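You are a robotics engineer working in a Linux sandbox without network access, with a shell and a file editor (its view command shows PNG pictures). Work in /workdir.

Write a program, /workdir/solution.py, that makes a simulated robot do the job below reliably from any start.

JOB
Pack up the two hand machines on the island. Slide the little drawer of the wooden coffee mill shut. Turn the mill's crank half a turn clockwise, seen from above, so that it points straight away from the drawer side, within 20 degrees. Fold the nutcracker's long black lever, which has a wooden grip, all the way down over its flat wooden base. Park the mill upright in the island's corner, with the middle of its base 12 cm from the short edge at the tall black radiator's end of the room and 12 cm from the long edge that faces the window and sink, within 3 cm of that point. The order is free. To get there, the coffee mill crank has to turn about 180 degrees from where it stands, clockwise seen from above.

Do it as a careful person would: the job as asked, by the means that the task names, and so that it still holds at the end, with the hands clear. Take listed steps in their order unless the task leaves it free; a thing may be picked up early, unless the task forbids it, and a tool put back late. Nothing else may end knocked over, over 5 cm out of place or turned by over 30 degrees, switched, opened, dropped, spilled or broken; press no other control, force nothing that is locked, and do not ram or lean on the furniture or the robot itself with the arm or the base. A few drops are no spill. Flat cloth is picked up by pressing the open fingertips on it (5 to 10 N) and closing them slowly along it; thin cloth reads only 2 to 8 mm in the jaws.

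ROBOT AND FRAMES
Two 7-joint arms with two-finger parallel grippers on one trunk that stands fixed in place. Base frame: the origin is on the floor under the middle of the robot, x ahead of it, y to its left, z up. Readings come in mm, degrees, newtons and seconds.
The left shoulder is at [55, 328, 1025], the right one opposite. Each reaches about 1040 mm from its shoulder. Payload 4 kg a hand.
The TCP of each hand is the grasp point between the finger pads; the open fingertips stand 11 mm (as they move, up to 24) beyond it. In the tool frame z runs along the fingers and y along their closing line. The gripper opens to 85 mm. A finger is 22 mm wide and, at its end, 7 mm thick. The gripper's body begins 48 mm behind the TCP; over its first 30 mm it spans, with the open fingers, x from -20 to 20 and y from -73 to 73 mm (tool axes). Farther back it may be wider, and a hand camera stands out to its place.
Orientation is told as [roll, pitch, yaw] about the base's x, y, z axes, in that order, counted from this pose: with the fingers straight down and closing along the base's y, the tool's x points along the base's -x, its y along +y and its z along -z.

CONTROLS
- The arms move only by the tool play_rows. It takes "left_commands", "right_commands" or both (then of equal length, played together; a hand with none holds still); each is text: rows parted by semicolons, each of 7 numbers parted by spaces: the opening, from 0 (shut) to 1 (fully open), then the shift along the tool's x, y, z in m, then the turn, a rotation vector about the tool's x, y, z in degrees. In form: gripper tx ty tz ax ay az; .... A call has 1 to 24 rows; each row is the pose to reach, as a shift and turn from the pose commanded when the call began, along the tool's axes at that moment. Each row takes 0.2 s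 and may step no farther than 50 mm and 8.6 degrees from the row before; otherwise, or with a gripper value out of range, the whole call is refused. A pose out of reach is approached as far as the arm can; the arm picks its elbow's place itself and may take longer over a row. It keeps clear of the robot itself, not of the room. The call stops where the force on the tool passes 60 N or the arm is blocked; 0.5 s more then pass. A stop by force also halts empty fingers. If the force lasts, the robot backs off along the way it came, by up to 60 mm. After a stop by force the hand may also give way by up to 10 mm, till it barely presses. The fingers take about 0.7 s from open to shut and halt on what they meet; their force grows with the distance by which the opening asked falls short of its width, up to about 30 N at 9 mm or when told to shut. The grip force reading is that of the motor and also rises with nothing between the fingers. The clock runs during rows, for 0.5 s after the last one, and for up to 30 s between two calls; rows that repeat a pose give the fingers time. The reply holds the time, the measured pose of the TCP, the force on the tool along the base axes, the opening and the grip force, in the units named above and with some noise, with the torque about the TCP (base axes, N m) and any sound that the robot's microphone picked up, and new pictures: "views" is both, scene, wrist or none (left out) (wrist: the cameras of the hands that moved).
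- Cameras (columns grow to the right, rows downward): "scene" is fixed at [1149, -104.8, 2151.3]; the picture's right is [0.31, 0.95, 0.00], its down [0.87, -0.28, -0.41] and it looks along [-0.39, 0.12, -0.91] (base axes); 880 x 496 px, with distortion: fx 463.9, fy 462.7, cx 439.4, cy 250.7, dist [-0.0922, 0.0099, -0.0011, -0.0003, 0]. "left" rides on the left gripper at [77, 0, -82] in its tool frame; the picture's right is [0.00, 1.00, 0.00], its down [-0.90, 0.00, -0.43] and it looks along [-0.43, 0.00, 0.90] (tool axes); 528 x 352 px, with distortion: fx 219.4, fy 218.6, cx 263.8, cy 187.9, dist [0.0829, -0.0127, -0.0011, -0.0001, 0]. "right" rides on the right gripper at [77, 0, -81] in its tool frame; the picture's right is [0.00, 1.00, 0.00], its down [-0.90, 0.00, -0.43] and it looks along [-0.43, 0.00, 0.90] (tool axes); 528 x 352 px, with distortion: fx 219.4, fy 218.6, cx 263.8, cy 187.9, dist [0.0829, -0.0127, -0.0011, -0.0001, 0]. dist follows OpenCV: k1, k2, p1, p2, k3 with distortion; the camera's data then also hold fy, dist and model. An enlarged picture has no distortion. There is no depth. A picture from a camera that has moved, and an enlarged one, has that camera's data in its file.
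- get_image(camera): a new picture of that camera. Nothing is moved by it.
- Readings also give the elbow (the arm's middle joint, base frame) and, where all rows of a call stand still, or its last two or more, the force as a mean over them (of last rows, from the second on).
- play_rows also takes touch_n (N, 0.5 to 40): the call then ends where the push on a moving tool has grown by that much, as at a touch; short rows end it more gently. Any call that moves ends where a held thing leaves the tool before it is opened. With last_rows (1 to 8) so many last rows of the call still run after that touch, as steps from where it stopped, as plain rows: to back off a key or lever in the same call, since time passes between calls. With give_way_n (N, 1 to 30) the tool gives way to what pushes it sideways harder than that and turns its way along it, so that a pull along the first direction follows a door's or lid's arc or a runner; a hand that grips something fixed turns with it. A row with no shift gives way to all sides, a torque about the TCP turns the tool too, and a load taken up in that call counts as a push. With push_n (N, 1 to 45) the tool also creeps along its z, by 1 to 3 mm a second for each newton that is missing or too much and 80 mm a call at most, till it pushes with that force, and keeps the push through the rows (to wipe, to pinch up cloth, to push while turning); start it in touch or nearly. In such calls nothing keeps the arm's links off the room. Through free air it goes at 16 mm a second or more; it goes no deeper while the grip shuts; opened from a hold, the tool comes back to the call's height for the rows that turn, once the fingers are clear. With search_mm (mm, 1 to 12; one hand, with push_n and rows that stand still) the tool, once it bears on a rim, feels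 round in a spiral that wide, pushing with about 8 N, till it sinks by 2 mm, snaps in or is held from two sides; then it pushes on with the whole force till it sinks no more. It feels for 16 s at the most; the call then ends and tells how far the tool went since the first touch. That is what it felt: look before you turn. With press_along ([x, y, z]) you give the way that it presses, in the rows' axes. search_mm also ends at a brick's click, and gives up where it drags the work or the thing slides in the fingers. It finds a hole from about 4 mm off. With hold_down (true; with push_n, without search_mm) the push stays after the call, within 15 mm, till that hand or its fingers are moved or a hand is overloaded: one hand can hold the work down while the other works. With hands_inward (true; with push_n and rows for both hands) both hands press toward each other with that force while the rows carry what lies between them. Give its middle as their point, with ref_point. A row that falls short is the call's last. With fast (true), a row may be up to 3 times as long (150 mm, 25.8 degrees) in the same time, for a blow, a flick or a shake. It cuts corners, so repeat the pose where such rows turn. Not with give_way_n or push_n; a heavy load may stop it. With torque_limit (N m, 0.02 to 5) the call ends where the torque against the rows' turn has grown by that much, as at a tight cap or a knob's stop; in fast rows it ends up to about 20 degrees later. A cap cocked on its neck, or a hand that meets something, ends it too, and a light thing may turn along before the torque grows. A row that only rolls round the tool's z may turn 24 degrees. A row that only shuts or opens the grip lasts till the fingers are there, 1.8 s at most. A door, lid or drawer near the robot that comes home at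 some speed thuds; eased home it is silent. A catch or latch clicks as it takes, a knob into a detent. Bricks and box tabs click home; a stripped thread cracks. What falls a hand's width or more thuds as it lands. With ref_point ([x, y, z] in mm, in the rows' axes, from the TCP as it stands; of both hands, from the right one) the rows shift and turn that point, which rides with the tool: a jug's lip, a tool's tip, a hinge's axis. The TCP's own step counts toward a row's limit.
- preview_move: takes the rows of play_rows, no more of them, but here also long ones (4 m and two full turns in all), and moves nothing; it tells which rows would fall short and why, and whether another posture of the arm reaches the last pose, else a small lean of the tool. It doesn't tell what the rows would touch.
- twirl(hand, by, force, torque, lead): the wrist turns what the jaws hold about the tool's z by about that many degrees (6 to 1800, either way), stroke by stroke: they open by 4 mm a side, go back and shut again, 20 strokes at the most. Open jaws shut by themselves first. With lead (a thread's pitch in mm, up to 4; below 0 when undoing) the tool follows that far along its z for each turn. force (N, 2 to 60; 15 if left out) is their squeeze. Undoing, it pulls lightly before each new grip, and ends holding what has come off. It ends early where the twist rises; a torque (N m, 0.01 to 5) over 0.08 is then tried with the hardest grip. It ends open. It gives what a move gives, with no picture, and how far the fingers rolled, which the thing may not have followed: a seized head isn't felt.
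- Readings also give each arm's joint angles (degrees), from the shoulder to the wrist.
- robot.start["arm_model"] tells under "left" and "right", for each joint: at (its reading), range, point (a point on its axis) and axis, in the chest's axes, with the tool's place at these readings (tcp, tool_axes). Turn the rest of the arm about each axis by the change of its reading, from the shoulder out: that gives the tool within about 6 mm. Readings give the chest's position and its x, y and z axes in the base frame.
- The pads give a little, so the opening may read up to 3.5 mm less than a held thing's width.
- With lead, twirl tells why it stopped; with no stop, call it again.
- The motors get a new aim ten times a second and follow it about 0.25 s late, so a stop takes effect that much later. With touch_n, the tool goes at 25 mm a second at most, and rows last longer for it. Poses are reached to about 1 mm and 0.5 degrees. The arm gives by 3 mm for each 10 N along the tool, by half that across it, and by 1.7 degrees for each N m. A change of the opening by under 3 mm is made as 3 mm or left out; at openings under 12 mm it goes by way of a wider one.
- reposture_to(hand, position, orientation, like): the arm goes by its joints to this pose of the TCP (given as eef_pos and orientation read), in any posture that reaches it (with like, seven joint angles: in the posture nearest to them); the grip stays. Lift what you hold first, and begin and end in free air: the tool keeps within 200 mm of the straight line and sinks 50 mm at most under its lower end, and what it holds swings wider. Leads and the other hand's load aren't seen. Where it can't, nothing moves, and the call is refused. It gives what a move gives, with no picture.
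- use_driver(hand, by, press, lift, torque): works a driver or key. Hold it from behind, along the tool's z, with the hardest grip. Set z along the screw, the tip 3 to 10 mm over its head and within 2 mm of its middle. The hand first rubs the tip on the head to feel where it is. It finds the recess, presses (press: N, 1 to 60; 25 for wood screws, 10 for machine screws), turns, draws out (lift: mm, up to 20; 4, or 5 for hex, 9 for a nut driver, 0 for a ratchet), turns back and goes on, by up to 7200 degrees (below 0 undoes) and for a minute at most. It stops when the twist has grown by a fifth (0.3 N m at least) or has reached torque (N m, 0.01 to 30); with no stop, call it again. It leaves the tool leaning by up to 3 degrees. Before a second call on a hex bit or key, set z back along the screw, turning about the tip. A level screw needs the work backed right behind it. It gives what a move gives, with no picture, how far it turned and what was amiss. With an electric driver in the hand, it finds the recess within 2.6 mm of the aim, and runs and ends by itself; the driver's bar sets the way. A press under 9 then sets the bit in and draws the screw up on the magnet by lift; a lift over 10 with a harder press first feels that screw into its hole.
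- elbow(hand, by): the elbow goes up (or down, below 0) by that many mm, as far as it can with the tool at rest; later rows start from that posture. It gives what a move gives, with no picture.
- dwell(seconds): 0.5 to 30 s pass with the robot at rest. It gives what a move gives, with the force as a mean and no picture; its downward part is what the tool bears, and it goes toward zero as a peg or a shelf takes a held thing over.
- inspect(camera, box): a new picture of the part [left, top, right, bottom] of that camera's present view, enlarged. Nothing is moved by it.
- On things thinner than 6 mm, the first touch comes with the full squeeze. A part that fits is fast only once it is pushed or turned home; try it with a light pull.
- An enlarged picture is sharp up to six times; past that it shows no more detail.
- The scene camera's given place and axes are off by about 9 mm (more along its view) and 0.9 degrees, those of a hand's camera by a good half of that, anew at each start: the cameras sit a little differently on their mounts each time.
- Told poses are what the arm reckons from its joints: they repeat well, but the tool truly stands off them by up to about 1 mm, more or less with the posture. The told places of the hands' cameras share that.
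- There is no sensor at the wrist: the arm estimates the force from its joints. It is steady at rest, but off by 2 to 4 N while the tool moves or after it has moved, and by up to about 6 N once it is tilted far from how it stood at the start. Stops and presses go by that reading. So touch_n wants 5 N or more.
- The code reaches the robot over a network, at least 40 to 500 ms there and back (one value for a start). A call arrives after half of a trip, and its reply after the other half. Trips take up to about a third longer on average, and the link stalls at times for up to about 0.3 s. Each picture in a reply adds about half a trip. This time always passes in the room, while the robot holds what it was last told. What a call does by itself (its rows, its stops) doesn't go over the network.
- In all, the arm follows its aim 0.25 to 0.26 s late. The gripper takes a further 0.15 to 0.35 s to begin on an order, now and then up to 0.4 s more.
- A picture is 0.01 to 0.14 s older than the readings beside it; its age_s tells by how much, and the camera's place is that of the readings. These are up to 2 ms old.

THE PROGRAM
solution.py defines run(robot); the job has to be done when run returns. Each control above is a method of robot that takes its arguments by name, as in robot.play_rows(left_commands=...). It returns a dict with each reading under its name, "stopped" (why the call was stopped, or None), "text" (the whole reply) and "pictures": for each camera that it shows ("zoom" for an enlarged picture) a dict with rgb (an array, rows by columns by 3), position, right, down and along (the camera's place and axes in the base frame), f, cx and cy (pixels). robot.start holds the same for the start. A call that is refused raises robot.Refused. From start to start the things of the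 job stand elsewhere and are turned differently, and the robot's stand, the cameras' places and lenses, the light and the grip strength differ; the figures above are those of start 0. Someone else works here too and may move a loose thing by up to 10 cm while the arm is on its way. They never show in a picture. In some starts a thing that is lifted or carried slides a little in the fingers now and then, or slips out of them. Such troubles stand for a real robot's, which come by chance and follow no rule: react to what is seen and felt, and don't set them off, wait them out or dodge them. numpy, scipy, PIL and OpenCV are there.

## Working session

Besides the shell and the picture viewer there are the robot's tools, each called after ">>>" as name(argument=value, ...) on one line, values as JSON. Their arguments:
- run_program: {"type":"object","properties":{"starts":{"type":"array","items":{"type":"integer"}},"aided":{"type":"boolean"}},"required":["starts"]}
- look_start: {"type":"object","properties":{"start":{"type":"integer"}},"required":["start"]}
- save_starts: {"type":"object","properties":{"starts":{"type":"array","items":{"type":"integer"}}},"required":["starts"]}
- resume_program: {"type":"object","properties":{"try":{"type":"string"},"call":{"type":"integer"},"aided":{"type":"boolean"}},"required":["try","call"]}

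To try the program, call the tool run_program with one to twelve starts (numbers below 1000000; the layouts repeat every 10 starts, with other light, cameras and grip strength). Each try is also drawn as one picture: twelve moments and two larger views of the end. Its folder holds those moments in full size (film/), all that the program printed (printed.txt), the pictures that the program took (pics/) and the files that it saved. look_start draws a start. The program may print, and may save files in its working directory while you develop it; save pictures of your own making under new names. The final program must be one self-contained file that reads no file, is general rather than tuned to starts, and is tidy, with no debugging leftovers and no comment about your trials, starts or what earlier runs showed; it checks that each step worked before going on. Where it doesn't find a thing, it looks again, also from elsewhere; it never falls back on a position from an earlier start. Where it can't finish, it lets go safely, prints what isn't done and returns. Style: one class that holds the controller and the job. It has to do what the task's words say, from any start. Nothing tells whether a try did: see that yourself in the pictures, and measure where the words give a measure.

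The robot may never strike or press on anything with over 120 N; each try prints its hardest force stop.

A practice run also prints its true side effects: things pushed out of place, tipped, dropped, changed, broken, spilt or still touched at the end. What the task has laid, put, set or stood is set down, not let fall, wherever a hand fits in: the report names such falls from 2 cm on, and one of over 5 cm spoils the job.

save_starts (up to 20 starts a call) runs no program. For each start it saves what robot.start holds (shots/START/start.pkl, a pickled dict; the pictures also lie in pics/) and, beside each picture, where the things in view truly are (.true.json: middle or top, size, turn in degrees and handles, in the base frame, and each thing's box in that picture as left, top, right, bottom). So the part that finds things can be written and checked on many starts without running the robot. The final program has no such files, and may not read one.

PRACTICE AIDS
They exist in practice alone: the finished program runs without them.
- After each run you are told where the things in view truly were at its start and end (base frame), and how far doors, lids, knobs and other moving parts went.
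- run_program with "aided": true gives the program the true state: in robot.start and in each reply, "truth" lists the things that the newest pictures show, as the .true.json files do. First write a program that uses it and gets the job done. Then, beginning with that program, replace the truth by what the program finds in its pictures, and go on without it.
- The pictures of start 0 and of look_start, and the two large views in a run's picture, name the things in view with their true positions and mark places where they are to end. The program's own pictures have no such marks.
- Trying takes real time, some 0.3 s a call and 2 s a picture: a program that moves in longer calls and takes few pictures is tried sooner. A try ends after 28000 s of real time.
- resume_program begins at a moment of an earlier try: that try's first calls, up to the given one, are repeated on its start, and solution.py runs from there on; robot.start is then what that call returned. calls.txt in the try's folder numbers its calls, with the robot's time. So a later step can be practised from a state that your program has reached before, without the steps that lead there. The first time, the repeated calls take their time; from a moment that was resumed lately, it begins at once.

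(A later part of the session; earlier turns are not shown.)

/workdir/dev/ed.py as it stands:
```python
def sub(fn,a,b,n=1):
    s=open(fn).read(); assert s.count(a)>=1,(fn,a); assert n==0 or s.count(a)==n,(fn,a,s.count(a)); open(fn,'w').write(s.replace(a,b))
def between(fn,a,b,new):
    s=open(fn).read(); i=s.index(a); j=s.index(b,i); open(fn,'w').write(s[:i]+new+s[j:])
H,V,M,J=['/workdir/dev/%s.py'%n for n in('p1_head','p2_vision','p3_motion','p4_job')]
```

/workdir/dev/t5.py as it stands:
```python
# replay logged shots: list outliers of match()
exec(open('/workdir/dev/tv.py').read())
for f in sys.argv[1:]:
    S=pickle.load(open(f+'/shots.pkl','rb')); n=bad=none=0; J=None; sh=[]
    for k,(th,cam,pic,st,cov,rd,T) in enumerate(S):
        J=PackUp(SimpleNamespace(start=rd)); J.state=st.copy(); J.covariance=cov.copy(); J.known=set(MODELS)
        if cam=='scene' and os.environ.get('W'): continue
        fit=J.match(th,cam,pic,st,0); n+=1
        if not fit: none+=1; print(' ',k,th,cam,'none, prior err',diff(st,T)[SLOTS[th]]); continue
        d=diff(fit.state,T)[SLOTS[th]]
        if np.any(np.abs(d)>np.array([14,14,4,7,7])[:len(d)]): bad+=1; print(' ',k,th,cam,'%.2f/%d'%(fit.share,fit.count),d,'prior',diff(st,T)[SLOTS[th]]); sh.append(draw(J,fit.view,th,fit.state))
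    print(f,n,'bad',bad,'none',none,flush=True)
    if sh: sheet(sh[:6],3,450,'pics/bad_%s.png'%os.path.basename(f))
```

View /workdir/pics/bad_012_start7.png

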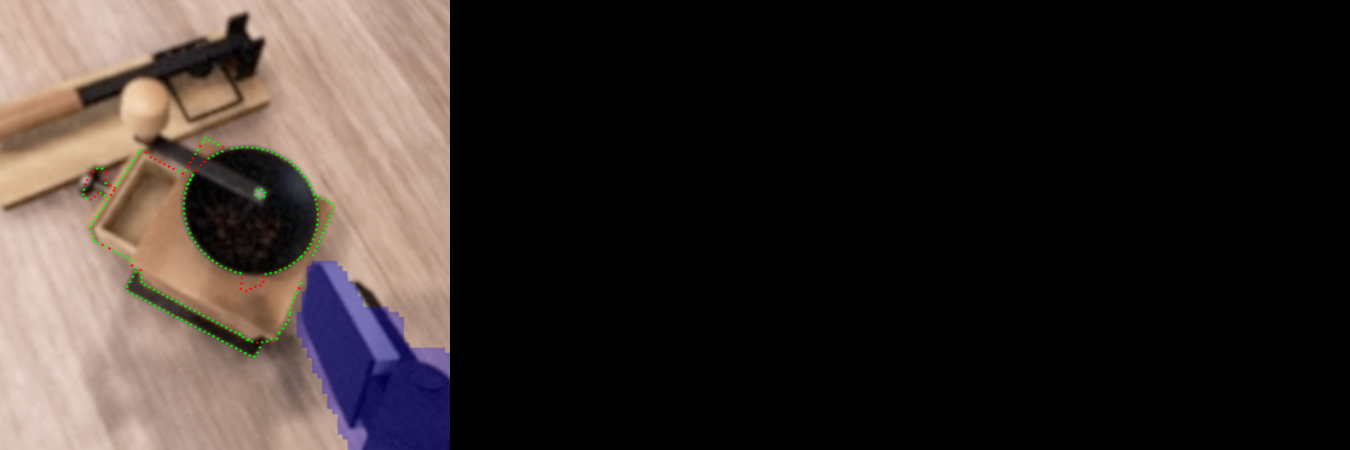

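>>> run_program(starts=[7,8,3,6], aided=true)

```text
start 7: the program ran to its end; ended at 388 s after 157 calls; force stops 0; side effects: none; picture: runs/016_start7/film.png
truly, at the start (base frame, mm): coffee mill drawer middle [765.0, -14.0, 945.0], slid to 50.0 (shut 0.0, open 70.0); coffee mill crank middle [773.0, -26.0, 1098.0], turned to 90.0 degrees (shut 0.0, open 360.0); nutcracker lever middle [884.0, 106.0, 1112.0], turned to 74.9 degrees (shut 75.0, open 0.0); coffee mill middle [808.0, -75.0, 985.0], turned -145.0 degrees; island far end top [850.0, 20.0, 910.0], turned -180.0 degrees; front right hob knob middle [497.0, 535.0, 928.0], turned to 0.0 degrees (shut 0.0, open 150.0); rear right hob knob middle [497.0, 605.0, 928.0], turned to 0.0 degrees (shut 0.0, open 150.0); front right burner cap middle [640.0, 525.0, 941.0], turned 180.0 degrees; front left hob knob middle [497.0, 675.0, 928.0], turned to 0.0 degrees (shut 0.0, open 150.0)
truly, at the end (base frame, mm): coffee mill drawer middle [506.0, -206.0, 945.0], slid to 0.0 (shut 0.0, open 70.0); coffee mill crank middle [554.0, -276.0, 1098.0], turned to 270.5 degrees (shut 0.0, open 360.0); nutcracker lever middle [774.0, 106.0, 967.0], turned to -0.0 degrees (shut 75.0, open 0.0); coffee mill middle [520.0, -226.0, 985.0], turned -145.0 degrees; island far end top [850.0, 20.0, 910.0], turned -180.0 degrees
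truly, parts that move: coffee mill drawer slides from 0 (shut) to 70 (open) mm: 50 at the start, -0 to 50 on the way, 0 at the end; coffee mill crank turns from 0 (shut) to 360 (open) degrees: 90 at the start, 90 to 270.5 on the way, 270.5 at the end; nutcracker lever turns from 75 (shut) to 0 (open) degrees: 74.9 at the start, -0 to 74.9 on the way, -0 at the end; front right hob knob turns from 0 (shut) to 150 (open) degrees: 0 at the start, 0 to 0 on the way, 0 at the end; rear right hob knob turns from 0 (shut) to 150 (open) degrees: 0 at the start, 0 to 0 on the way, 0 at the end; front left hob knob turns from 0 (shut) to 150 (open) degrees: 0 at the start, 0 to 0 on the way, 0 at the end
Both machines are packed up.
leL (4) leL (3) ! hoR REF REF (2) crR (3) drR (3)
off 12 crank 180 drawer 0.0 lever -0.0 nut moved 0 tilt 3 cpu 70

start 8: the program ran to its end; ended at 605 s after 224 calls; force stops 0; side effects: none; picture: runs/016_start8/film.png
truly, at the start (base frame, mm): coffee mill drawer middle [578.0, -155.0, 945.0], slid to 50.0 (shut 0.0, open 70.0); coffee mill crank middle [573.0, -141.0, 1098.0], turned to 90.0 degrees (shut 0.0, open 360.0); nutcracker lever middle [823.0, -294.0, 1112.0], turned to 74.9 degrees (shut 75.0, open 0.0); coffee mill middle [555.0, -84.0, 985.0], turned 18.0 degrees; island far end top [898.0, -49.0, 910.0], turned 45.0 degrees
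truly, at the end (base frame, mm): coffee mill drawer middle [973.0, 381.0, 945.0], slid to 0.0 (shut 0.0, open 70.0); coffee mill crank middle [964.0, 297.0, 1098.0], turned to 273.3 degrees (shut 0.0, open 360.0); nutcracker lever middle [901.0, -217.0, 967.0], turned to -0.0 degrees (shut 75.0, open 0.0); coffee mill middle [971.0, 356.0, 985.0], turned 176.0 degrees; island far end top [898.0, -49.0, 910.0], turned 45.0 degrees
truly, parts that move: coffee mill drawer slides from 0 (shut) to 70 (open) mm: 50 at the start, -0 to 66 on the way, 0 at the end; coffee mill crank turns from 0 (shut) to 360 (open) degrees: 90 at the start, 89.7 to 273.3 on the way, 273.3 at the end; nutcracker lever turns from 75 (shut) to 0 (open) degrees: 74.9 at the start, -0 to 74.9 on the way, -0 at the end
Both machines are packed up.
leR (0) leR (0) crR (1) hoL (0) hoL (1) crL (1) crL (1) drL REF (1)
off 5 crank 183 drawer 0.0 lever -0.0 nut moved 0 tilt 6 cpu 160

start 3: the program ran to its end; ended at 339 s after 138 calls; force stops 0; side effects: none; picture: runs/016_start3/film.png
truly, at the start (base frame, mm): coffee mill drawer middle [497.0, -785.0, 945.0], slid to 50.0 (shut 0.0, open 70.0); coffee mill crank middle [494.0, -770.0, 1098.0], turned to 90.0 degrees (shut 0.0, open 360.0); nutcracker lever middle [675.0, -477.0, 1112.0], turned to 74.9 degrees (shut 75.0, open 0.0); coffee mill middle [484.0, -711.0, 985.0], turned 10.0 degrees; island far end top [651.0, -622.0, 910.0], turned 135.0 degrees
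truly, at the end (base frame, mm): coffee mill drawer middle [254.0, -573.0, 945.0], slid to 0.0 (shut 0.0, open 70.0); coffee mill crank middle [241.0, -489.0, 1098.0], turned to 272.3 degrees (shut 0.0, open 360.0); nutcracker lever middle [596.0, -399.0, 967.0], turned to -0.0 degrees (shut 75.0, open 0.0); coffee mill middle [249.0, -549.0, 985.0], turned 11.0 degrees; island far end top [651.0, -622.0, 910.0], turned 135.0 degrees
truly, parts that move: coffee mill drawer slides from 0 (shut) to 70 (open) mm: 50 at the start, -0 to 50 on the way, 0 at the end; coffee mill crank turns from 0 (shut) to 360 (open) degrees: 90 at the start, 90 to 272.3 on the way, 272.3 at the end; nutcracker lever turns from 75 (shut) to 0 (open) degrees: 74.9 at the start, 0 to 74.9 on the way, -0 at the end; front right hob knob turns from 0 (shut) to 150 (open) degrees: 0 at the start, 0 to 0 on the way, 0 at the end
Both machines are packed up.
leR (0) leR (1) ! hoR (1) crR (1) drR (1) thud
off 8 crank 182 drawer 0.0 lever -0.0 nut moved 0 tilt 2 cpu 59

start 6: the program ran to its end; ended at 686 s after 343 calls; force stops 0; side effects: none; picture: runs/016_start6/film.png
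truly, at the start (base frame, mm): coffee mill drawer middle [486.0, -16.0, 945.0], slid to 50.0 (shut 0.0, open 70.0); coffee mill crank middle [499.0, -9.0, 1098.0], turned to 90.0 degrees (shut 0.0, open 360.0); nutcracker lever middle [840.0, 2.0, 1112.0], turned to 74.9 degrees (shut 75.0, open 0.0); coffee mill middle [552.0, 19.0, 985.0], turned -62.0 degrees; island far end top [720.0, 150.0, 910.0], turned 90.0 degrees
truly, at the end (base frame, mm): coffee mill drawer middle [441.0, 427.0, 945.0], slid to 50.0 (shut 0.0, open 70.0); coffee mill crank middle [450.0, 439.0, 1098.0], turned to 90.0 degrees (shut 0.0, open 360.0); nutcracker lever middle [840.0, 112.0, 967.0], turned to -0.0 degrees (shut 75.0, open 0.0); coffee mill middle [483.0, 489.0, 985.0], turned -34.0 degrees; island far end top [720.0, 150.0, 910.0], turned 90.0 degrees
truly, parts that move: coffee mill drawer slides from 0 (shut) to 70 (open) mm: 50 at the start, 50 to 50 on the way, 50 at the end; coffee mill crank turns from 0 (shut) to 360 (open) degrees: 90 at the start, 90 to 90 on the way, 90 at the end; nutcracker lever turns from 75 (shut) to 0 (open) degrees: 74.9 at the start, -0 to 75 on the way, -0 at the end
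Not done: turn the crank, shut the drawer
leL (1) hoL (2) crL x crL x crL x crL x crL x crL x crL x crL x crL x crL x crL x crL x crL x crL x crL x crL x crL x crL x crL x crL x crL x crL x crL x crL x crL x crL x crL x crL x
off 3 crank 0 drawer 50.0 lever -0.0 nut moved 0 tilt 1 cpu 160
```

```bash
cd /workdir; n=$(grep -n "PLAN ('crank" runs/016_start6/log.txt | head -1 | cut -d: -f1); sed -n "$((n-14)),$((n+26))p" runs/016_start6/log.txt | cut -c1-250; grep -h REFUSED runs/016_start*/log.txt
```

```text
153  measure mill scene True ['0.96/367'] err [ 0.2 -1.6 -0.4  0.1  0.2] sd [0.7 0.7 0.2 0.3 0.3]
159    play l [ 551.8   18.6 1029. ] F [ 1.1  0.6 -1.2] g 85.2 q [ -6  39 -12 112  82 -66 -28] T [ 552.   19. -152.    0.   50.  840.  -38.   90.   -0.] (0, 910.0)   
159 close_in True err [ 0.2 -1.6 -0.4  0.1  0.2]
161    play l [ 552.1   19.  1028.5] F [ 1.3  0.8 -1.5] g 80.0 q [ -6  39 -12 112  82 -66 -28] T [ 552.   19. -152.    0.   50.  840.  -38.   90.   -0.] (0, 910.0)   
163    play l [ 552.2   18.4 1040.7] F [  0.2  -0.3 -20.2] g 80.0 q [ -6  37 -12 112  83 -66 -30] T [ 552.   18. -152.    0.   50.  840.  -38.   90.   -0.] (0, 922.0)   
184    play l [ 480.4  489.6 1037.5] F [  3.   -1.8 -18.6] g 79.2 q [-54  38  10 110 107 -96 -29] T [ 483.  487. -124.    0.   50.  840.  -38.   90.   -0.] (1, 918.0)   
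186    play l [ 479.9  490.8 1028.2] F [  0.4   2.  -12.5] g 79.2 q [-55  40  10 110 107 -96 -28] T [ 483.  488. -124.    0.   50.  840.  -38.   90.   -0.] (1, 910.0)   
187    play l [ 479.5  491.6 1028.1] F [ 0.5  3.2 -9.3] g 79.2 q [-55  40  10 110 107 -96 -28] T [ 483.  489. -124.    0.   50.  840.  -38.   90.   -0.] (0, 910.0)   
190    play l [ 478.8  492.6 1027. ] F [ 1.4 -1.1 -0.4] g 85.2 q [-55  40  10 110 107 -96 -28] T [ 483.  489. -124.    0.   50.  840.  -38.   90.   -0.] (0, 910.0)   
196    play l [ 427.7  542.7 1036.7] F [ 2.9 -1.7 -1.5] g 85.2 q [ -62   40   13  104  113 -103  -28] T [ 483.  489. -124.    0.   50.  840.  -38.   90.   -0.] (0, 910.0)   
199    play l [ 358.2  612.9 1163.3] F [ 0.1 -1.  -0.6] g 85.2 q [ -60   23   22   78  130 -111  -58] T [ 483.  489. -124.    0.   50.  840.  -38.   90.   -0.] (0, 910.0)   
200    play l [ 357.9  612.5 1162.9] F [ 0.2 -1.2 -0.4] g 85.2 q [ -60   23   22   78  130 -111  -58] T [ 483.  489. -124.    0.   50.  840.  -38.   90.   -0.] (0, 910.0)   
201  measure mill left True ['0.93/314'] err [ 1.4 -2.8 -0.  -0.9  0.2] sd [1.6 1.5 0.5 0.8 0.5]
201  measure mill scene True ['0.91/354'] err [ 0.7 -2.1 -0.1 -1.  -0.1] sd [1.1 1.1 0.2 0.7 0.4]
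201 PLAN ('crank', 'left', np.int64(24)) [483.7 486.9 235.9 183.   49.9 840.6 -38.6  90.1  -0.5] from [483.7 486.9 235.9  -1.   49.9 840.6 -38.6  90.1  -0.5] posture [-19.3   6.9   0.   69.6  -4.  106.4 -53.6]
207    repo l [ 551.1  740.1 1288.9] F [-0.2 -1.   0.3] g 85.2 q [-50  19  20  77 103 -68 -57] T [ 483.  489. -124.    0.   50.  840.  -38.   90.   -0.] (0, 910.0)   
210    repo l [ 579.6  842.6 1441.1] F [ 4.7 -2.6  0.4] g 85.2 q [-44  16  14  75  76 -24 -56] T [ 483.  489. -124.    0.   50.  840.  -38.   90.   -0.] (0, 910.0)   
213    repo l [ 520.3  867.8 1410.9] F [ 2.1 -3.2 -0.2] g 85.2 q [-39  13   5  73  53  20 -58] T [ 483.  489. -124.    0.   50.  840.  -38.   90.   -0.] (0, 910.0)   
216    repo l [ 483.1  713.7 1257.9] F [ 1.3 -1.7  0.9] g 85.2 q [-27  10   5  72  23  63 -54] T [ 483.  489. -124.    0.   50.  840.  -38.   90.   -0.] (0, 910.0)   
219    repo l [ 388.1  423.2 1207.7] F [ 0.9 -0.2 -1.3] g 85.2 q [-21   7  -1  70  -4 106 -53] T [ 483.  489. -124.    0.   50.  840.  -38.   90.   -0.] (0, 910.0)   
221  measure mill left True ['0.96/278'] err [ 0.8 -2.2 -0.1 -0.4 -0. ] sd [0.8 0.9 0.2 0.4 0.4]
221  measure mill scene True ['0.91/226'] err [ 0.8 -2.  -0.1 -0.4 -0.1] sd [0.8 0.8 0.2 0.4 0.3]
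225    play l [ 388.   423.6 1208. ] F [ 0.8  0.  -2. ] g 53.2 q [-21   7  -1  69  -4 106 -53] T [ 483.  489. -124.    0.   50.  840.  -38.   90.   -0.] (0, 910.0)   
228    play l [ 444.5  434.5 1187.5] F [-0.7 -0.1 -0.8] g 53.2 q [-22  17  -1  61  -8 108 -53] T [ 483.  489. -124.    0.   50.  840.  -38.   90.   -0.] (0, 910.0)   
230  measure mill left True ['0.92/285'] err [ 0.9 -2.1 -0.1 -0.3  0. ] sd [0.7 0.8 0.2 0.3 0.3]
230  measure mill scene True ['0.79/139'] err [  0.7  -1.7  -0.3 -34.6  -0.4] sd [1.5 2.1 0.5 1.6 1. ]
230 close_in False err [  0.7  -1.7  -0.3 -34.6  -0.4]
238    play l [ 444.5  434.6 1187.5] F [ 0.5 -0.2 -0.3] g 85.2 q [-22  17  -1  61  -8 108 -52] T [ 483.  489. -124.    0.   50.  840.  -38.   90.   -0.] (0, 910.0)   
239 PLAN ('crank', 'left', np.int64(24)) [483.7 487.3 235.7 183.   49.6 840.9 -38.6  90.1  -0.5] from [483.7 487.3 235.7 -34.6  49.6 840.9 -38.6  90.1  -0.5] posture [-17.1   8.9   0.   67.1  -4.9 104.1 -89.4]
242    repo l [ 420.6  414.4 1208. ] F [ 1.4 -0.1 -2.2] g 85.2 q [-15   9   3  67  -6 104 -88] T [ 483.  489. -124.    0.   50.  840.  -38.   90.   -0.] (0, 910.0)   
243  measure mill left True ['0.95/349'] err [ 1.2 -2.2 -0.  -0.3  0.5] sd [1.2 1.3 0.4 0.6 0.8]
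243 close_in False err [ 1.2 -2.2 -0.  -0.3  0.5]
248    play l [ 420.7  414.4 1207.7] F [ 1.3 -0.1 -2.3] g 85.2 q [-15   9   3  67  -6 104 -88] T [ 483.  489. -124.    0.   50.  840.  -38.   90.   -0.] (0, 910.0)   
249 PLAN ('crank', 'left', np.int64(24)) [484.2 486.8 236.  183.   50.5 840.9 -38.6  90.1  -0.5] from [484.2 486.8 236.   -0.3  50.5 840.9 -38.6  90.1  -0.5] posture [-19.3   6.9   0.   69.5  -3.9 106.5 -52.9]
252    repo l [ 387.4  423.5 1208.1] F [ 0.8 -0.5  0. ] g 85.2 q [-18   7   1  70  -4 106 -53] T [ 483.  489. -124.    0.   50.  840.  -38.   90.   -0.] (0, 910.0)   
253  measure mill left True ['0.97/279'] err [ 0.9 -2.1 -0.1 -0.2  0.4] sd [0.9 1.  0.3 0.4 0.6]
253  measure mill scene True ['0.90/223'] err [ 0.9 -1.8 -0.1 -0.3  0.2] sd [0.8 0.9 0.2 0.4 0.5]
257    play l [ 387.6  423.5 1208. ] F [ 0.7 -0.4 -0.1] g 53.2 q [-18   7   1  70  -4 106 -53] T [ 483.  489. -124.    0.   50.  840.  -38.   90.   -0.] (0, 910.0)   
261    play l [ 444.6  434.  1188. ] F [-0.8  0.2 -0.2] g 53.2 q [-20  17   2  60  -9 109 -52] T [ 483.  489. -124.    0.   50.  840.  -38.   90.   -0.] (0, 910.0)   
262  measure mill left True ['0.93/286'] err [ 0.9 -1.9 -0.1 -0.3  0.3] sd [0.7 0.8 0.2 0.3 0.4]
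262  measure mill scene True ['0.78/136'] err [  0.8  -1.8  -0.3 -34.4  -0.1] sd [1.5 2.  0.5 1.6 1. ]
192 REFUSED reposture_to it found no way there; nothing moved
192 REFUSED reposture_to it found no way there; nothing moved
530 REFUSED reposture_to it found no way there; nothing moved
```

```bash
cd /workdir; n=$(grep -n "PLAN ('crank" runs/016_start8/log.txt | head -1 | cut -d: -f1); sed -n "$n,\$p" runs/016_start8/log.txt | grep -v repo | sed 's/q \[[^]]*\]//; s/ sd .*//; s/  */ /g' | cut -c1-190 | head -75
```

```text
166 PLAN ('crank', 'right', np.int64(400)) [ 554.8 -84.4 287.6 129.7 50.2 794.6 -322.1 44.9 -0.1] from [ 554.8 -84.4 287.6 -0.6 50.2 794.6 -322.1 44.9 -0.1] posture [ 13.4 25.8 0. 43.5 -5. 1
184 measure mill right True ['0.86/255'] err [-0.4 -0.4 -0.4 -0.6 0.3]
184 measure mill scene True ['0.96/443'] err [-0.4 -0.4 -0.4 -0.6 0.2]
187 play r [ 523.4 -193.9 1206.3] F [ 1.3 0.8 -0.5] g 53.1 T [ 555. -84. -72. 0. 50. 795. -322. 45. -0.] (0, 910.0) 
191 play r [ 579.5 -171.3 1186.4] F [2.2 0.2 0.7] g 53.1 T [ 555. -84. -72. 0. 50. 795. -322. 45. -0.] (0, 910.0) 
192 measure mill right True ['0.90/311'] err [-0.5 -0.4 -0.4 -0.6 0.2]
192 measure mill scene True ['0.94/360'] err [-0.5 -0.4 -0.4 -0.6 0.2]
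198 play r [ 578.9 -158.5 1112.5] F [ 0.6 -0.6 0.8] g 53.1 T [ 555. -84. -72. 0. 50. 795. -322. 45. -0.] (0, 910.0) 
198 close_in True err [-0.5 -0.4 -0.4 -0.6 0.2]
200 play r [ 578.9 -158.5 1112.8] F [ 0.7 -0.4 0.7] g 27.3 T [ 555. -84. -73. -0.3 50. 795. -322. 45. -0. ] (0, 910.0) 
205 play r [ 495.7 -135. 1112.8] F [ 1.9 -1.1 1. ] g 27.3 T [ 555. -84. -73. 66.9 50. 795. -322. 45. -0. ] (0, 910.0) 
210 play r [ 482. -55.3 1112.8] F [-1.6 -1.1 2.2] g 27.3 T [ 555. -84. -73. 129. 50. 795. -322. 45. -0.] (0, 910.0) 
211 play r [ 482.4 -55.3 1112.4] F [1. 0. 1.4] g 53.1 T [ 555. -84. -73. 129.1 50. 795. -322. 45. -0. ] (0, 910.0) 
216 play r [ 471.9 -47.2 1186.4] F [ 1.4 -0.4 -1.5] g 53.1 T [ 555. -84. -73. 129.1 50. 795. -322. 45. -0. ] (0, 910.0) 
218 play r [ 419.1 -77.6 1206.3] F [-0.2 -0.2 0.6] g 53.1 T [ 555. -84. -73. 129.1 50. 795. -322. 45. -0. ] (0, 910.0) 
219 play r [ 419.2 -77.5 1206.1] F [-0.3 -0.3 0.2] g 85.2 T [ 555. -84. -73. 129.1 50. 795. -322. 45. -0. ] (0, 910.0) 
220 measure mill right True ['0.85/235'] err [-0.2 -0.6 1. 1.2 0.2]
220 measure mill scene True ['0.94/451'] err [-0.2 -0.7 0.6 0.8 -0. ]
220 PLAN ('hopper', 'left', np.int64(240)) [ 967.9 358.9 437.6 129.9 50. 794.6 -322.2 44.9 -0.1] from [ 554.8 -84.7 287.6 129.9 50. 794.6 -322.2 44.9 -0.1] posture [ 4.3 36.3 0. 54. 132.6 -1
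250 measure mill left True ['0.88/234'] err [ 0. -0.5 0.6 0.7 -0. ]
250 measure mill scene True ['0.94/450'] err [ 0. -0.5 0.6 0.6 -0.1]
254 play l [ 502.8 81.3 1165.3] F [ 0.8 0.5 -1. ] g 85.2 T [ 555. -84. -73. 129.1 50. 795. -322. 45. -0. ] (0, 910.0) 
262 play l [ 592. -18.6 1040.2] F [-0.5 3.9 -0.4] g 85.2 T [ 555. -84. -73. 129.1 50. 795. -322. 45. -0. ] (0, 910.0) 
263 measure mill left True ['0.92/306'] err [ 0.1 -0.4 0.6 0.5 0. ]
263 measure mill scene True ['0.91/424'] err [ 0. -0.4 0.6 0.5 -0. ]
269 play l [ 555.8 -82.2 1027.8] F [-0.3 2.4 -1.4] g 85.2 T [ 555. -84. -73. 129.1 50. 795. -322. 45. -0. ] (0, 910.0) 
269 close_in True err [ 0. -0.4 0.6 0.5 -0. ]
270 play l [ 556. -82.3 1027.5] F [-1.1 2.5 -1.3] g 79.2 T [ 555. -84. -73. 129.1 50. 795. -322. 45. -0. ] (0, 910.0) 
272 play l [ 556.3 -82.7 1029.1] F [ -0.5 1.2 -19.5] g 78.9 T [ 555. -85. -73. 129.1 50. 795. -322. 45. -0. ] (1, 911.0) 
284 play l [ 736.3 111.4 1039.9] F [ -0.2 2.3 -18.9] g 78.9 T [ 738. 110. -7. 129. 49.9 795. -322. 45. -0. ] (0, 922.0) 
296 play l [ 934.7 320.2 1030.7] F [ -2.5 -0.6 -12.9] g 76.5 T [ 931. 315. 57. 127.1 56.6 795. -322. 45. -0. ] (6, 909.0) 
299 play l [ 968.7 350.9 1030.7] F [ -3. -0.7 -12.5] g 76.5 T [ 966. 346. 68. 126.3 61.4 795. -322. 45. -0. ] (6, 909.0) 
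301 play l [ 968.5 352.2 1030.5] F [ -3.6 -0.7 -12. ] g 76.5 T [ 966. 346. 68. 126.3 61.4 795. -322. 45. -0. ] (6, 909.0) 
302 play l [ 968. 352.2 1030.4] F [-6. -1.4 -8.8] g 76.5 T [ 966. 346. 68. 126.3 61.4 795. -322. 45. -0. ] (6, 909.0) 
304 play l [ 966.7 347.7 1037.6] F [-7.8 -1.7 -2.9] g 85.2 T [ 964. 343. 67. 126.9 61.4 795. -322. 45. -0. ] (2, 910.0) 
310 play l [ 904. 320.2 1035.6] F [-0.4 2.6 -0.3] g 85.2 T [ 953. 337. 59. 127.2 61.4 795. -322. 45. -0. ] (0, 910.0) 
313 play l [ 820. 271.3 1154.3] F [-1.2 1.5 -0.6] g 85.2 T [ 953. 337. 59. 127.2 61.4 795. -322. 45. -0. ] (0, 910.0) 
314 play l [ 819.9 271.1 1153.3] F [-1.5 1. -0.7] g 85.2 T [ 953. 337. 59. 127.2 61.4 795. -322. 45. -0. ] (0, 910.0) 
315 measure mill left True ['0.80/304'] err [-0.6 -0.4 0.1 -1.5 -2.6]
315 measure mill scene True ['0.84/320'] err [-0.7 -0.5 0. -0.9 -4.7]
315 PLAN ('hopper', 'left', np.int64(330)) [ 968.2 358.9 449. 126.3 56.7 794.8 -322.2 44.9 -0.1] from [ 952.3 336.5 419. 126.3 56.7 794.8 -322.2 44.9 -0.1] posture [ -21.7 38.3 0. 50.3 136.9
336 measure mill left True ['0.78/275'] err [-0.7 -0.4 0. -0.9 -4.2]
336 measure mill scene True ['0.87/388'] err [-0.7 -0.4 -0. -0.7 -4.6]
341 play l [ 801.7 423.6 1165.7] F [-0.8 2.1 0.9] g 85.2 T [ 953. 337. 59. 127.2 61.4 795. -322. 45. -0. ] (0, 910.0) 
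348 play l [ 885.9 374.2 1040.5] F [-1.3 1.5 -1.3] g 85.2 T [ 953. 337. 59. 127.2 61.4 795. -322. 45. -0. ] (0, 910.0) 
349 measure mill left True ['0.71/243', '0.71/241'] err [-0.4 -0.4 -0. -0.7 -4.5]
349 measure mill scene True ['0.85/364'] err [-0.5 -0.5 -0. -0.7 -4.6]
365 play l [ 951.4 337.1 1027.5] F [ 0.8 3.7 -1. ] g 85.2 T [ 953. 337. 59. 127.2 61.4 795. -322. 45. -0. ] (0, 910.0) 
365 close_in True err [-0.5 -0.5 -0. -0.7 -4.6]
366 play l [ 951.3 337.5 1027.6] F [ 0.8 3.2 -0.7] g 78.0 T [ 953. 337. 59. 127.2 61.4 795. -322. 45. -0. ] (0, 910.0) 
368 play l [ 951.2 337.8 1027.1] F [-2.2 2.9 -7.9] g 78.0 T [ 953. 337. 59. 127.2 61.4 795. -322. 45. -0. ] (0, 910.0) 
371 play l [ 968.3 356.6 1023.2] F [ 3.2 -2.2 -1.9] g 75.9 T [ 971. 356. 86. 125.8 66. 795. -322. 45. -0. ] (0, 910.0) 
373 play l [ 968.3 356.8 1023.2] F [ 3.2 -2.4 -2. ] g 75.9 T [ 971. 356. 86. 125.8 66. 795. -322. 45. -0. ] (0, 910.0) 
374 play l [ 968.3 356.8 1023.2] F [ 3.5 -2.2 -1.8] g 75.9 T [ 971. 356. 86. 125.8 66. 795. -322. 45. -0. ] (0, 910.0) 
376 play l [ 968.3 356.8 1023.2] F [-0.6 2.5 0.4] g 85.2 T [ 971. 357. 86. 125.8 66. 795. -322. 45. -0. ] (0, 910.0) 
381 play l [ 892.4 359.1 1040.5] F [-0.1 2.1 -0.2] g 85.2 T [ 971. 357. 86. 125.8 66. 795. -322. 45. -0. ] (0, 910.0) 
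384 play l [ 793.7 359.4 1177. ] F [ 0. 1.9 -0.9] g 85.2 T [ 971. 357. 86. 125.8 66. 795. -322. 45. -0. ] (0, 910.0) 
385 play l [ 794. 359.3 1177.5] F [ 0.4 2. -1.2] g 85.2 T [ 971. 357. 86. 125.8 66. 795. -322. 45. -0. ] (0, 910.0) 
386 measure mill left True ['0.80/242'] err [-0.1 -0.3 0.7 0.2 -8.3]
386 measure mill scene True ['0.90/414'] err [-0.6 -0.6 0.5 -0.5 0.4]
386 PLAN ('crank', 'left', np.int64(270)) [ 970.4 356.4 446.5 165.7 66.4 794.8 -322.2 44.9 -0.1] from [ 970.4 356.4 446.5 125.3 66.4 794.8 -322.2 44.9 -0.1] posture [ 5.9 46.2 0. 27.8 8.9 65
397 measure mill left True ['0.74/290', '0.75/294'] err [-1.1 0.1 0.5 -0.8 -0.4]
397 measure mill scene True ['0.91/259'] err [-1. -0. 0.5 -0.7 -0. ]
410 play l [ 867.8 289.9 1173. ] F [ 0.1 2.5 -0.4] g 53.1 T [ 971. 357. 86. 125.8 66. 795. -322. 45. -0. ] (0, 910.0) 
415 play l [ 960.4 299.9 1137.8] F [0. 2. 0.2] g 53.1 T [ 971. 357. 86. 125.8 66. 795. -322. 45. -0. ] (0, 910.0) 
416 measure mill left True ['0.71/146', '0.71/148'] err [-0.8 -0. 0.5 -0.8 -0.2]
416 measure mill scene True ['0.89/230'] err [-0.8 -0. 0.5 -0.8 -0. ]
432 play l [1031.3 308.5 1112.6] F [-1.6 1.3 -1.7] g 53.1 T [ 971. 357. 86. 125.8 66. 795. -322. 45. -0. ] (0, 910.0) 
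432 close_in True err [-0.8 -0. 0.5 -0.8 -0. ]
434 play l [1031.2 307.5 1112.8] F [-1.5 -0.5 0.2] g 26.7 T [ 971. 357. 86. 125.5 66. 795. -322. 45. -0. ] (0, 910.0) 
438 play l [ 985.8 280.2 1113. ] F [0.5 2.3 0.3] g 26.7 T [ 971. 356. 86. 165. 66. 795. -322. 45. -0.] (0, 910.0) 
440 play l [ 985.2 280.1 1112.8] F [-0.6 3.3 1.8] g 52.8 T [ 971. 356. 86. 165.3 66. 795. -322. 45. -0. ] (0, 910.0) 
444 play l [ 926.4 319.7 1137.8] F [0. 2.8 0.9] g 52.8 T [ 971. 356. 86. 165.3 66. 795. -322. 45. -0. ] (0, 910.0) 
446 play l [ 848.5 371.7 1172.9] F [-0.6 0.9 0.3] g 52.8 T [ 971. 356. 86. 165.3 66. 795. -322. 45. -0. ] (0, 910.0) 
448 play l [ 848.7 371.8 1173. ] F [-0.8 1.6 0.6] g 84.9 T [ 971. 356. 86. 165.3 66. 795. -322. 45. -0. ] (0, 910.0) 
```

```bash
cd /workdir; for s in 3 7 8; do n=$(grep -n "PLAN ('drawer" runs/016_start$s/log.txt | head -1 | cut -d: -f1); sed -n "$n,\$p" runs/016_start$s/log.txt | grep -v repo | sed 's/q \[[^]]*\]//; s/ sd .*//; s/  */ /g' | cut -c1-170 | grep -A5 close_in; done; awk '$2>290 && $2<312' runs/016_start8/calls.txt
```

```text
310 close_in True err [ 0.5 0.5 -0.1 -0.2 -0.1]
313 play r [ 272.3 -668.4 962.6] F [ 1.2 -3. 0.7] g 0.0 T [ 249. -549. -79. 182.3 13.8 703. -505. 135.4 -0. ] (0, 910.0) 
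316 play r [ 269.7 -654.6 962.5] F [ 2.8 -7.6 -0.4] g 0.0 T [ 249. -549. -79. 182.3 -0. 703. -505. 135.4 -0. ] (0, 910.0) thud 
317 play r [ 273.5 -674.7 962.3] F [ 1. 3.1 -0.3] g 0.0 T [ 249. -549. -79. 182.3 0. 703. -505. 135.4 -0. ] (0, 910.0) 
322 play r [ 278.4 -696.2 1034.6] F [ 2.3 1.2 -1.4] g 0.0 T [ 249. -549. -79. 182.3 0. 703. -505. 135.4 -0. ] (0, 910.0) 
323 play r [ 283.8 -725.2 1164.3] F [-0.2 1.6 -0.9] g 0.0 T [ 249. -549. -79. 182.3 0. 703. -505. 135.4 -0. ] (0, 910.0) 
361 close_in True err [ 2.4 1.2 0. 0.4 -0.3]
364 play r [ 452.5 -126.3 964.2] F [-0.7 0.9 1.1] g 0.0 T [ 519. -226. -235. 180.5 10.6 924. 106. 180. -0. ] (0, 910.0) 
367 play r [ 460. -135.6 964.5] F [-6.4 9.3 1.8] g 0.0 T [ 520. -226. -235. 180.5 -0. 924. 106. 180. -0. ] (0, 910.0) 
368 play r [ 448.5 -120.2 964.7] F [-0.9 1.3 1.8] g 0.0 T [ 520. -226. -235. 180.5 0. 924. 106. 180. -0. ] (0, 910.0) 
373 play r [ 435.3 -101.1 1036.1] F [0.2 0.9 2.4] g 0.0 T [ 520. -226. -235. 180.5 0. 924. 106. 180. -0. ] (0, 910.0) 
375 play r [ 418.4 -77.6 1166.5] F [-0.7 -0.9 0.3] g 0.0 T [ 520. -226. -235. 180.5 0. 924. 106. 180. -0. ] (0, 910.0) 
572 close_in True err [-0.4 1.4 0.3 -0.5 0.4]
576 play l [960.8 475.3 956.9] F [-0.3 6.6 -1. ] g 0.0 T [ 971. 356. 86. 183.3 15.9 795. -322. 45. -0. ] (0, 910.0) 
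579 play l [960.4 459.4 956.7] F [-1.3 6.1 -0.5] g 0.0 T [ 971. 356. 86. 183.3 -0. 795. -322. 45. -0. ] (0, 910.0) 
580 play l [962.2 479.9 956.7] F [-0.7 2.5 -1.5] g 0.0 T [ 971. 356. 86. 183.3 0. 795. -322. 45. -0. ] (0, 910.0) 
584 play l [897.2 484. 994.4] F [-1.2 3.1 0.3] g 0.0 T [ 971. 356. 86. 183.3 0. 795. -322. 45. -0. ] (0, 910.0) 
588 play l [ 810.6 489.6 1200.4] F [ 0.3 1.2 -0.6] g 0.0 T [ 971. 356. 86. 183.3 0. 795. -322. 45. -0. ] (0, 910.0) 
109 296.5 s play_rows
110 299.0 s play_rows
111 300.9 s play_rows
112 302.1 s play_rows
113 304.1 s play_rows
114 305.2 s dwell
115 309.6 s play_rows
```

```bash
cd /workdir && wc -l dev/p*.py && cat dev/p1_head.py
```

```text
  146 dev/p1_head.py
  442 dev/p2_vision.py
  227 dev/p3_motion.py
  490 dev/p4_job.py
 1305 total
"""Packs up the coffee mill and the nutcracker on the kitchen island.

Solid models of the island and of both machines are matched to the pictures. One
Kalman filter holds their places together with the mounting errors of the cameras.
Every step is planned from that estimate, looked at again from close by, done with
a force guard, and then measured. Lengths are in mm, angles in degrees.
"""
from functools import cache
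from itertools import islice, pairwise, product
from types import SimpleNamespace

import cv2
import numpy as np
from scipy.spatial import ConvexHull
from scipy.spatial.transform import Rotation

AHEAD, ACROSS, UP = np.eye(3)
SIDE = {'left': 1, 'right': -1}
TABLE, DARK, WOOD, BRIGHT = range(4)


def unit(v):
    return v / np.linalg.norm(v, axis=-1, keepdims=True)


def heading(angle):
    """Level unit vectors at these angles from the x axis."""
    a = np.radians(angle)
    return np.stack([np.cos(a), np.sin(a), np.zeros_like(a)], -1)


def turn(axis, angle):
    """Rotation matrices about unit axes; both arguments broadcast."""
    k = np.cross(np.eye(3), np.asarray(axis, float)[..., None, :])
    a = np.radians(angle)[..., None, None]
    return np.eye(3) + np.sin(a) * k + (1 - np.cos(a)) * (k @ k)


def apply(matrix, vector):
    return (matrix @ vector[..., None])[..., 0]


def wrap(angle):
    return (angle + 180) % 360 - 180


def solid(link, shade, corners, **shape):
    planes = np.unique(ConvexHull(corners).equations.round(5), axis=0)
    return SimpleNamespace(link=link, shade=shade, corners=corners, planes=planes, **shape)


def box(link, shade, xs, ys, zs):
    corners = np.array([[x, y, z] for x in xs for y in ys for z in zs], float)
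    return solid(link, shade, corners, axis=None, middle=corners.mean(0), half=np.ptp(corners, axis=0) / 2)


def lathe(link, shade, axis, origin, *profile, floor=np.inf):
    """A body of revolution, from (distance along the axis, radius) pairs; hollow above its floor."""
    count = 32 if max(r for _, r in profile) > 20 else 16
    ring = np.roll(heading(np.arange(count) * 360.0 / count), axis + 1, axis=1)
    corners = np.vstack([ring * r + np.eye(3)[axis] * h + origin for h, r in profile])
    return solid(link, shade, corners, axis=axis, middle=np.array(origin, float), profile=np.array(profile, float), floor=floor)


def distance(part, points):
    """Signed distance from a part's surface to points in its link's frame."""
    local = points - part.middle
    if part.axis is None:
        beyond, cavity = np.abs(local) - part.half, -np.inf
    else:
        height, (heights, radii) = local[..., part.axis], part.profile.T
        side = np.linalg.norm(np.delete(local, part.axis, -1), axis=-1) - np.interp(height, heights, radii)
        beyond = np.stack([side, np.maximum(heights[0] - height, height - heights[-1])], -1)
        cavity = np.minimum(-side - 3, height - part.floor)
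    return np.maximum(np.linalg.norm(np.maximum(beyond, 0), axis=-1) + np.minimum(beyond.max(-1), 0), cavity)


# Each thing stands on the origin of its frame. The mill's x points out of its drawer side,
# the nutcracker's along its base, the island's from the parking corner toward the hob.
BODY, HOPPER, CRANK, DRAWER, LEVER = 'body', 'hopper', 'crank', 'drawer', 'lever'
MODELS = {
    'mill': [
        box(BODY, DARK, (-64.5, 64.5), (-64.5, 64.5), (0, 14)),
        box(DRAWER, WOOD, (-30, 55), (-40.5, 40.5), (14, 54)),
        box(DRAWER, WOOD, (55, 61.5), (-41.5, 41.5), (14, 56)),
        lathe(DRAWER, DARK, 0, (0, 0, 36.5), (61.5, 5), (80, 5)),
        lathe(DRAWER, DARK, 0, (0, 0, 36.5), (80, 9), (82.5, 15), (87, 15), (90.5, 6)),
        box(BODY, WOOD, (-54.7, 54.7), (-54.7, 54.7), (14, 87.5)),
        box(HOPPER, WOOD, (-59.5, 59.5), (-59.5, 59.5), (87.5, 95.5)),
        lathe(HOPPER, DARK, 2, (0, 0, 0), (95.5, 18), (108, 30), (125, 38), (146.5, 45.5), floor=128),
        box(CRANK, DARK, (-6, 85), (-6, 6), (167, 171)),
        lathe(CRANK, BRIGHT, 2, (0, 0, 0), (171, 3), (171.5, 3)),
        lathe(CRANK, WOOD, 2, (78, 0, 0), (171, 5), (192, 5)),
        lathe(CRANK, WOOD, 2, (78, 0, 0), (192, 14), (210.5, 12), (215, 5))],
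    'nutcracker': [
        box(BODY, WOOD, (-17, 272.5), (-50, 50), (0, 17)),
        box(BODY, DARK, (15.5, 20.5), (-44, 44), (17, 21)),
        box(BODY, DARK, (77.5, 82.5), (-44, 44), (17, 21)),
        box(BODY, DARK, (15.5, 82.5), (-44, -39), (17, 21)),
        box(BODY, DARK, (15.5, 82.5), (39, 44), (17, 21)),
        box(BODY, DARK, (-10, 10), (-19, -9), (17, 73)),
        box(BODY, DARK, (-10, 10), (9, 19), (17, 73)),
        lathe(LEVER, DARK, 2, (48, 0, 0), (-17.5, 14), (-5, 14)),
        box(LEVER, DARK, (-8, 175), (-8.5, 8.5), (-5, 5)),
        lathe(LEVER, WOOD, 0, (0, 0, 0), (175, 11), (264, 11))],
    'island': [
        box(BODY, TABLE, (0, 2000), (-918, 0), (-25, 0)),
        box(BODY, DARK, (718, 1300), (-582, -55.5), (0, 6))]}
MIDDLE = {'mill': (10, 0, 100), 'nutcracker': (120, 0, 70), 'island': (500, -460, 0)}
EXTENT = {'mill': 170, 'nutcracker': 240, 'island': 800}
OBSTACLES = dict(MODELS, island=[box(BODY, TABLE, (0, 2000), (-918, 0), (-900, 0)),
                                 box(BODY, DARK, (718, 2000), (-582, -55), (0, 60))])
ISLAND_HEIGHT = 910.0
PARKING_SPOT = np.array([119.0, -119.5, 0.0])
DRAWER_KNOB = np.array([90.5, 0.0, 36.5])
LEVER_PIVOT = np.array([0.0, 0.0, 58.0])

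# The estimate: each camera's shift and turn, the island's height, and for each thing x, y, yaw
# and its joints (crank clockwise from the drawer side, drawer opening; lever above level).
SLOTS = {'scene': slice(0, 6), 'left': slice(6, 12), 'right': slice(12, 18), 'top': 18,
         'mill': slice(19, 24), 'nutcracker': slice(24, 28), 'island': slice(28, 31)}
CRANK_AT, DRAWER_AT, LEVER_AT = 22, 23, 27
JOINTS = {'mill': {CRANK: (CRANK_AT, np.arange(-90, 270, 4.0)), DRAWER: (DRAWER_AT, np.arange(0, 71, 3.0))},
          'nutcracker': {LEVER: (LEVER_AT, np.arange(0, 76, 1.5))}}
UNSURE = 40.0

# The two handles: where they are gripped, which way they point, how thick they are, how far the
# hand may lean from their axis, and the setting that the job asks for.
HANDLES = {
    CRANK: SimpleNamespace(thing='mill', index=CRANK_AT, place=np.array([78.0, 0.0, 202.0]), axis=UP,
                           width=27.0, lean=80, goal=180.0, leeway=12.0),
    LEVER: SimpleNamespace(thing='nutcracker', index=LEVER_AT, place=np.array([232.0, 0.0, 0.0]), axis=AHEAD,
                           width=23.5, lean=130, goal=0.0, leeway=2.0)}

TOOL_AT_REST = np.diag([-1.0, 1.0, -1.0])
FINGERS_DOWN = np.diag([1.0, -1.0, -1.0])
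FULL_OPENING = 85.0
FINGERTIP = np.array([11.0, 0.0, 25.0])
STAND_OFF = 75.0
SAFE_HEIGHT = 240.0

# The mill is taken from the side, under the flare of its hopper, where it cannot slip through.
NECK = np.array([-2.0, 0.0, 117.0])
NECK_GRASP = turn(ACROSS, -80) @ FINGERS_DOWN
NECK_WIDTH = 77.0
LIFT = 12.0
```

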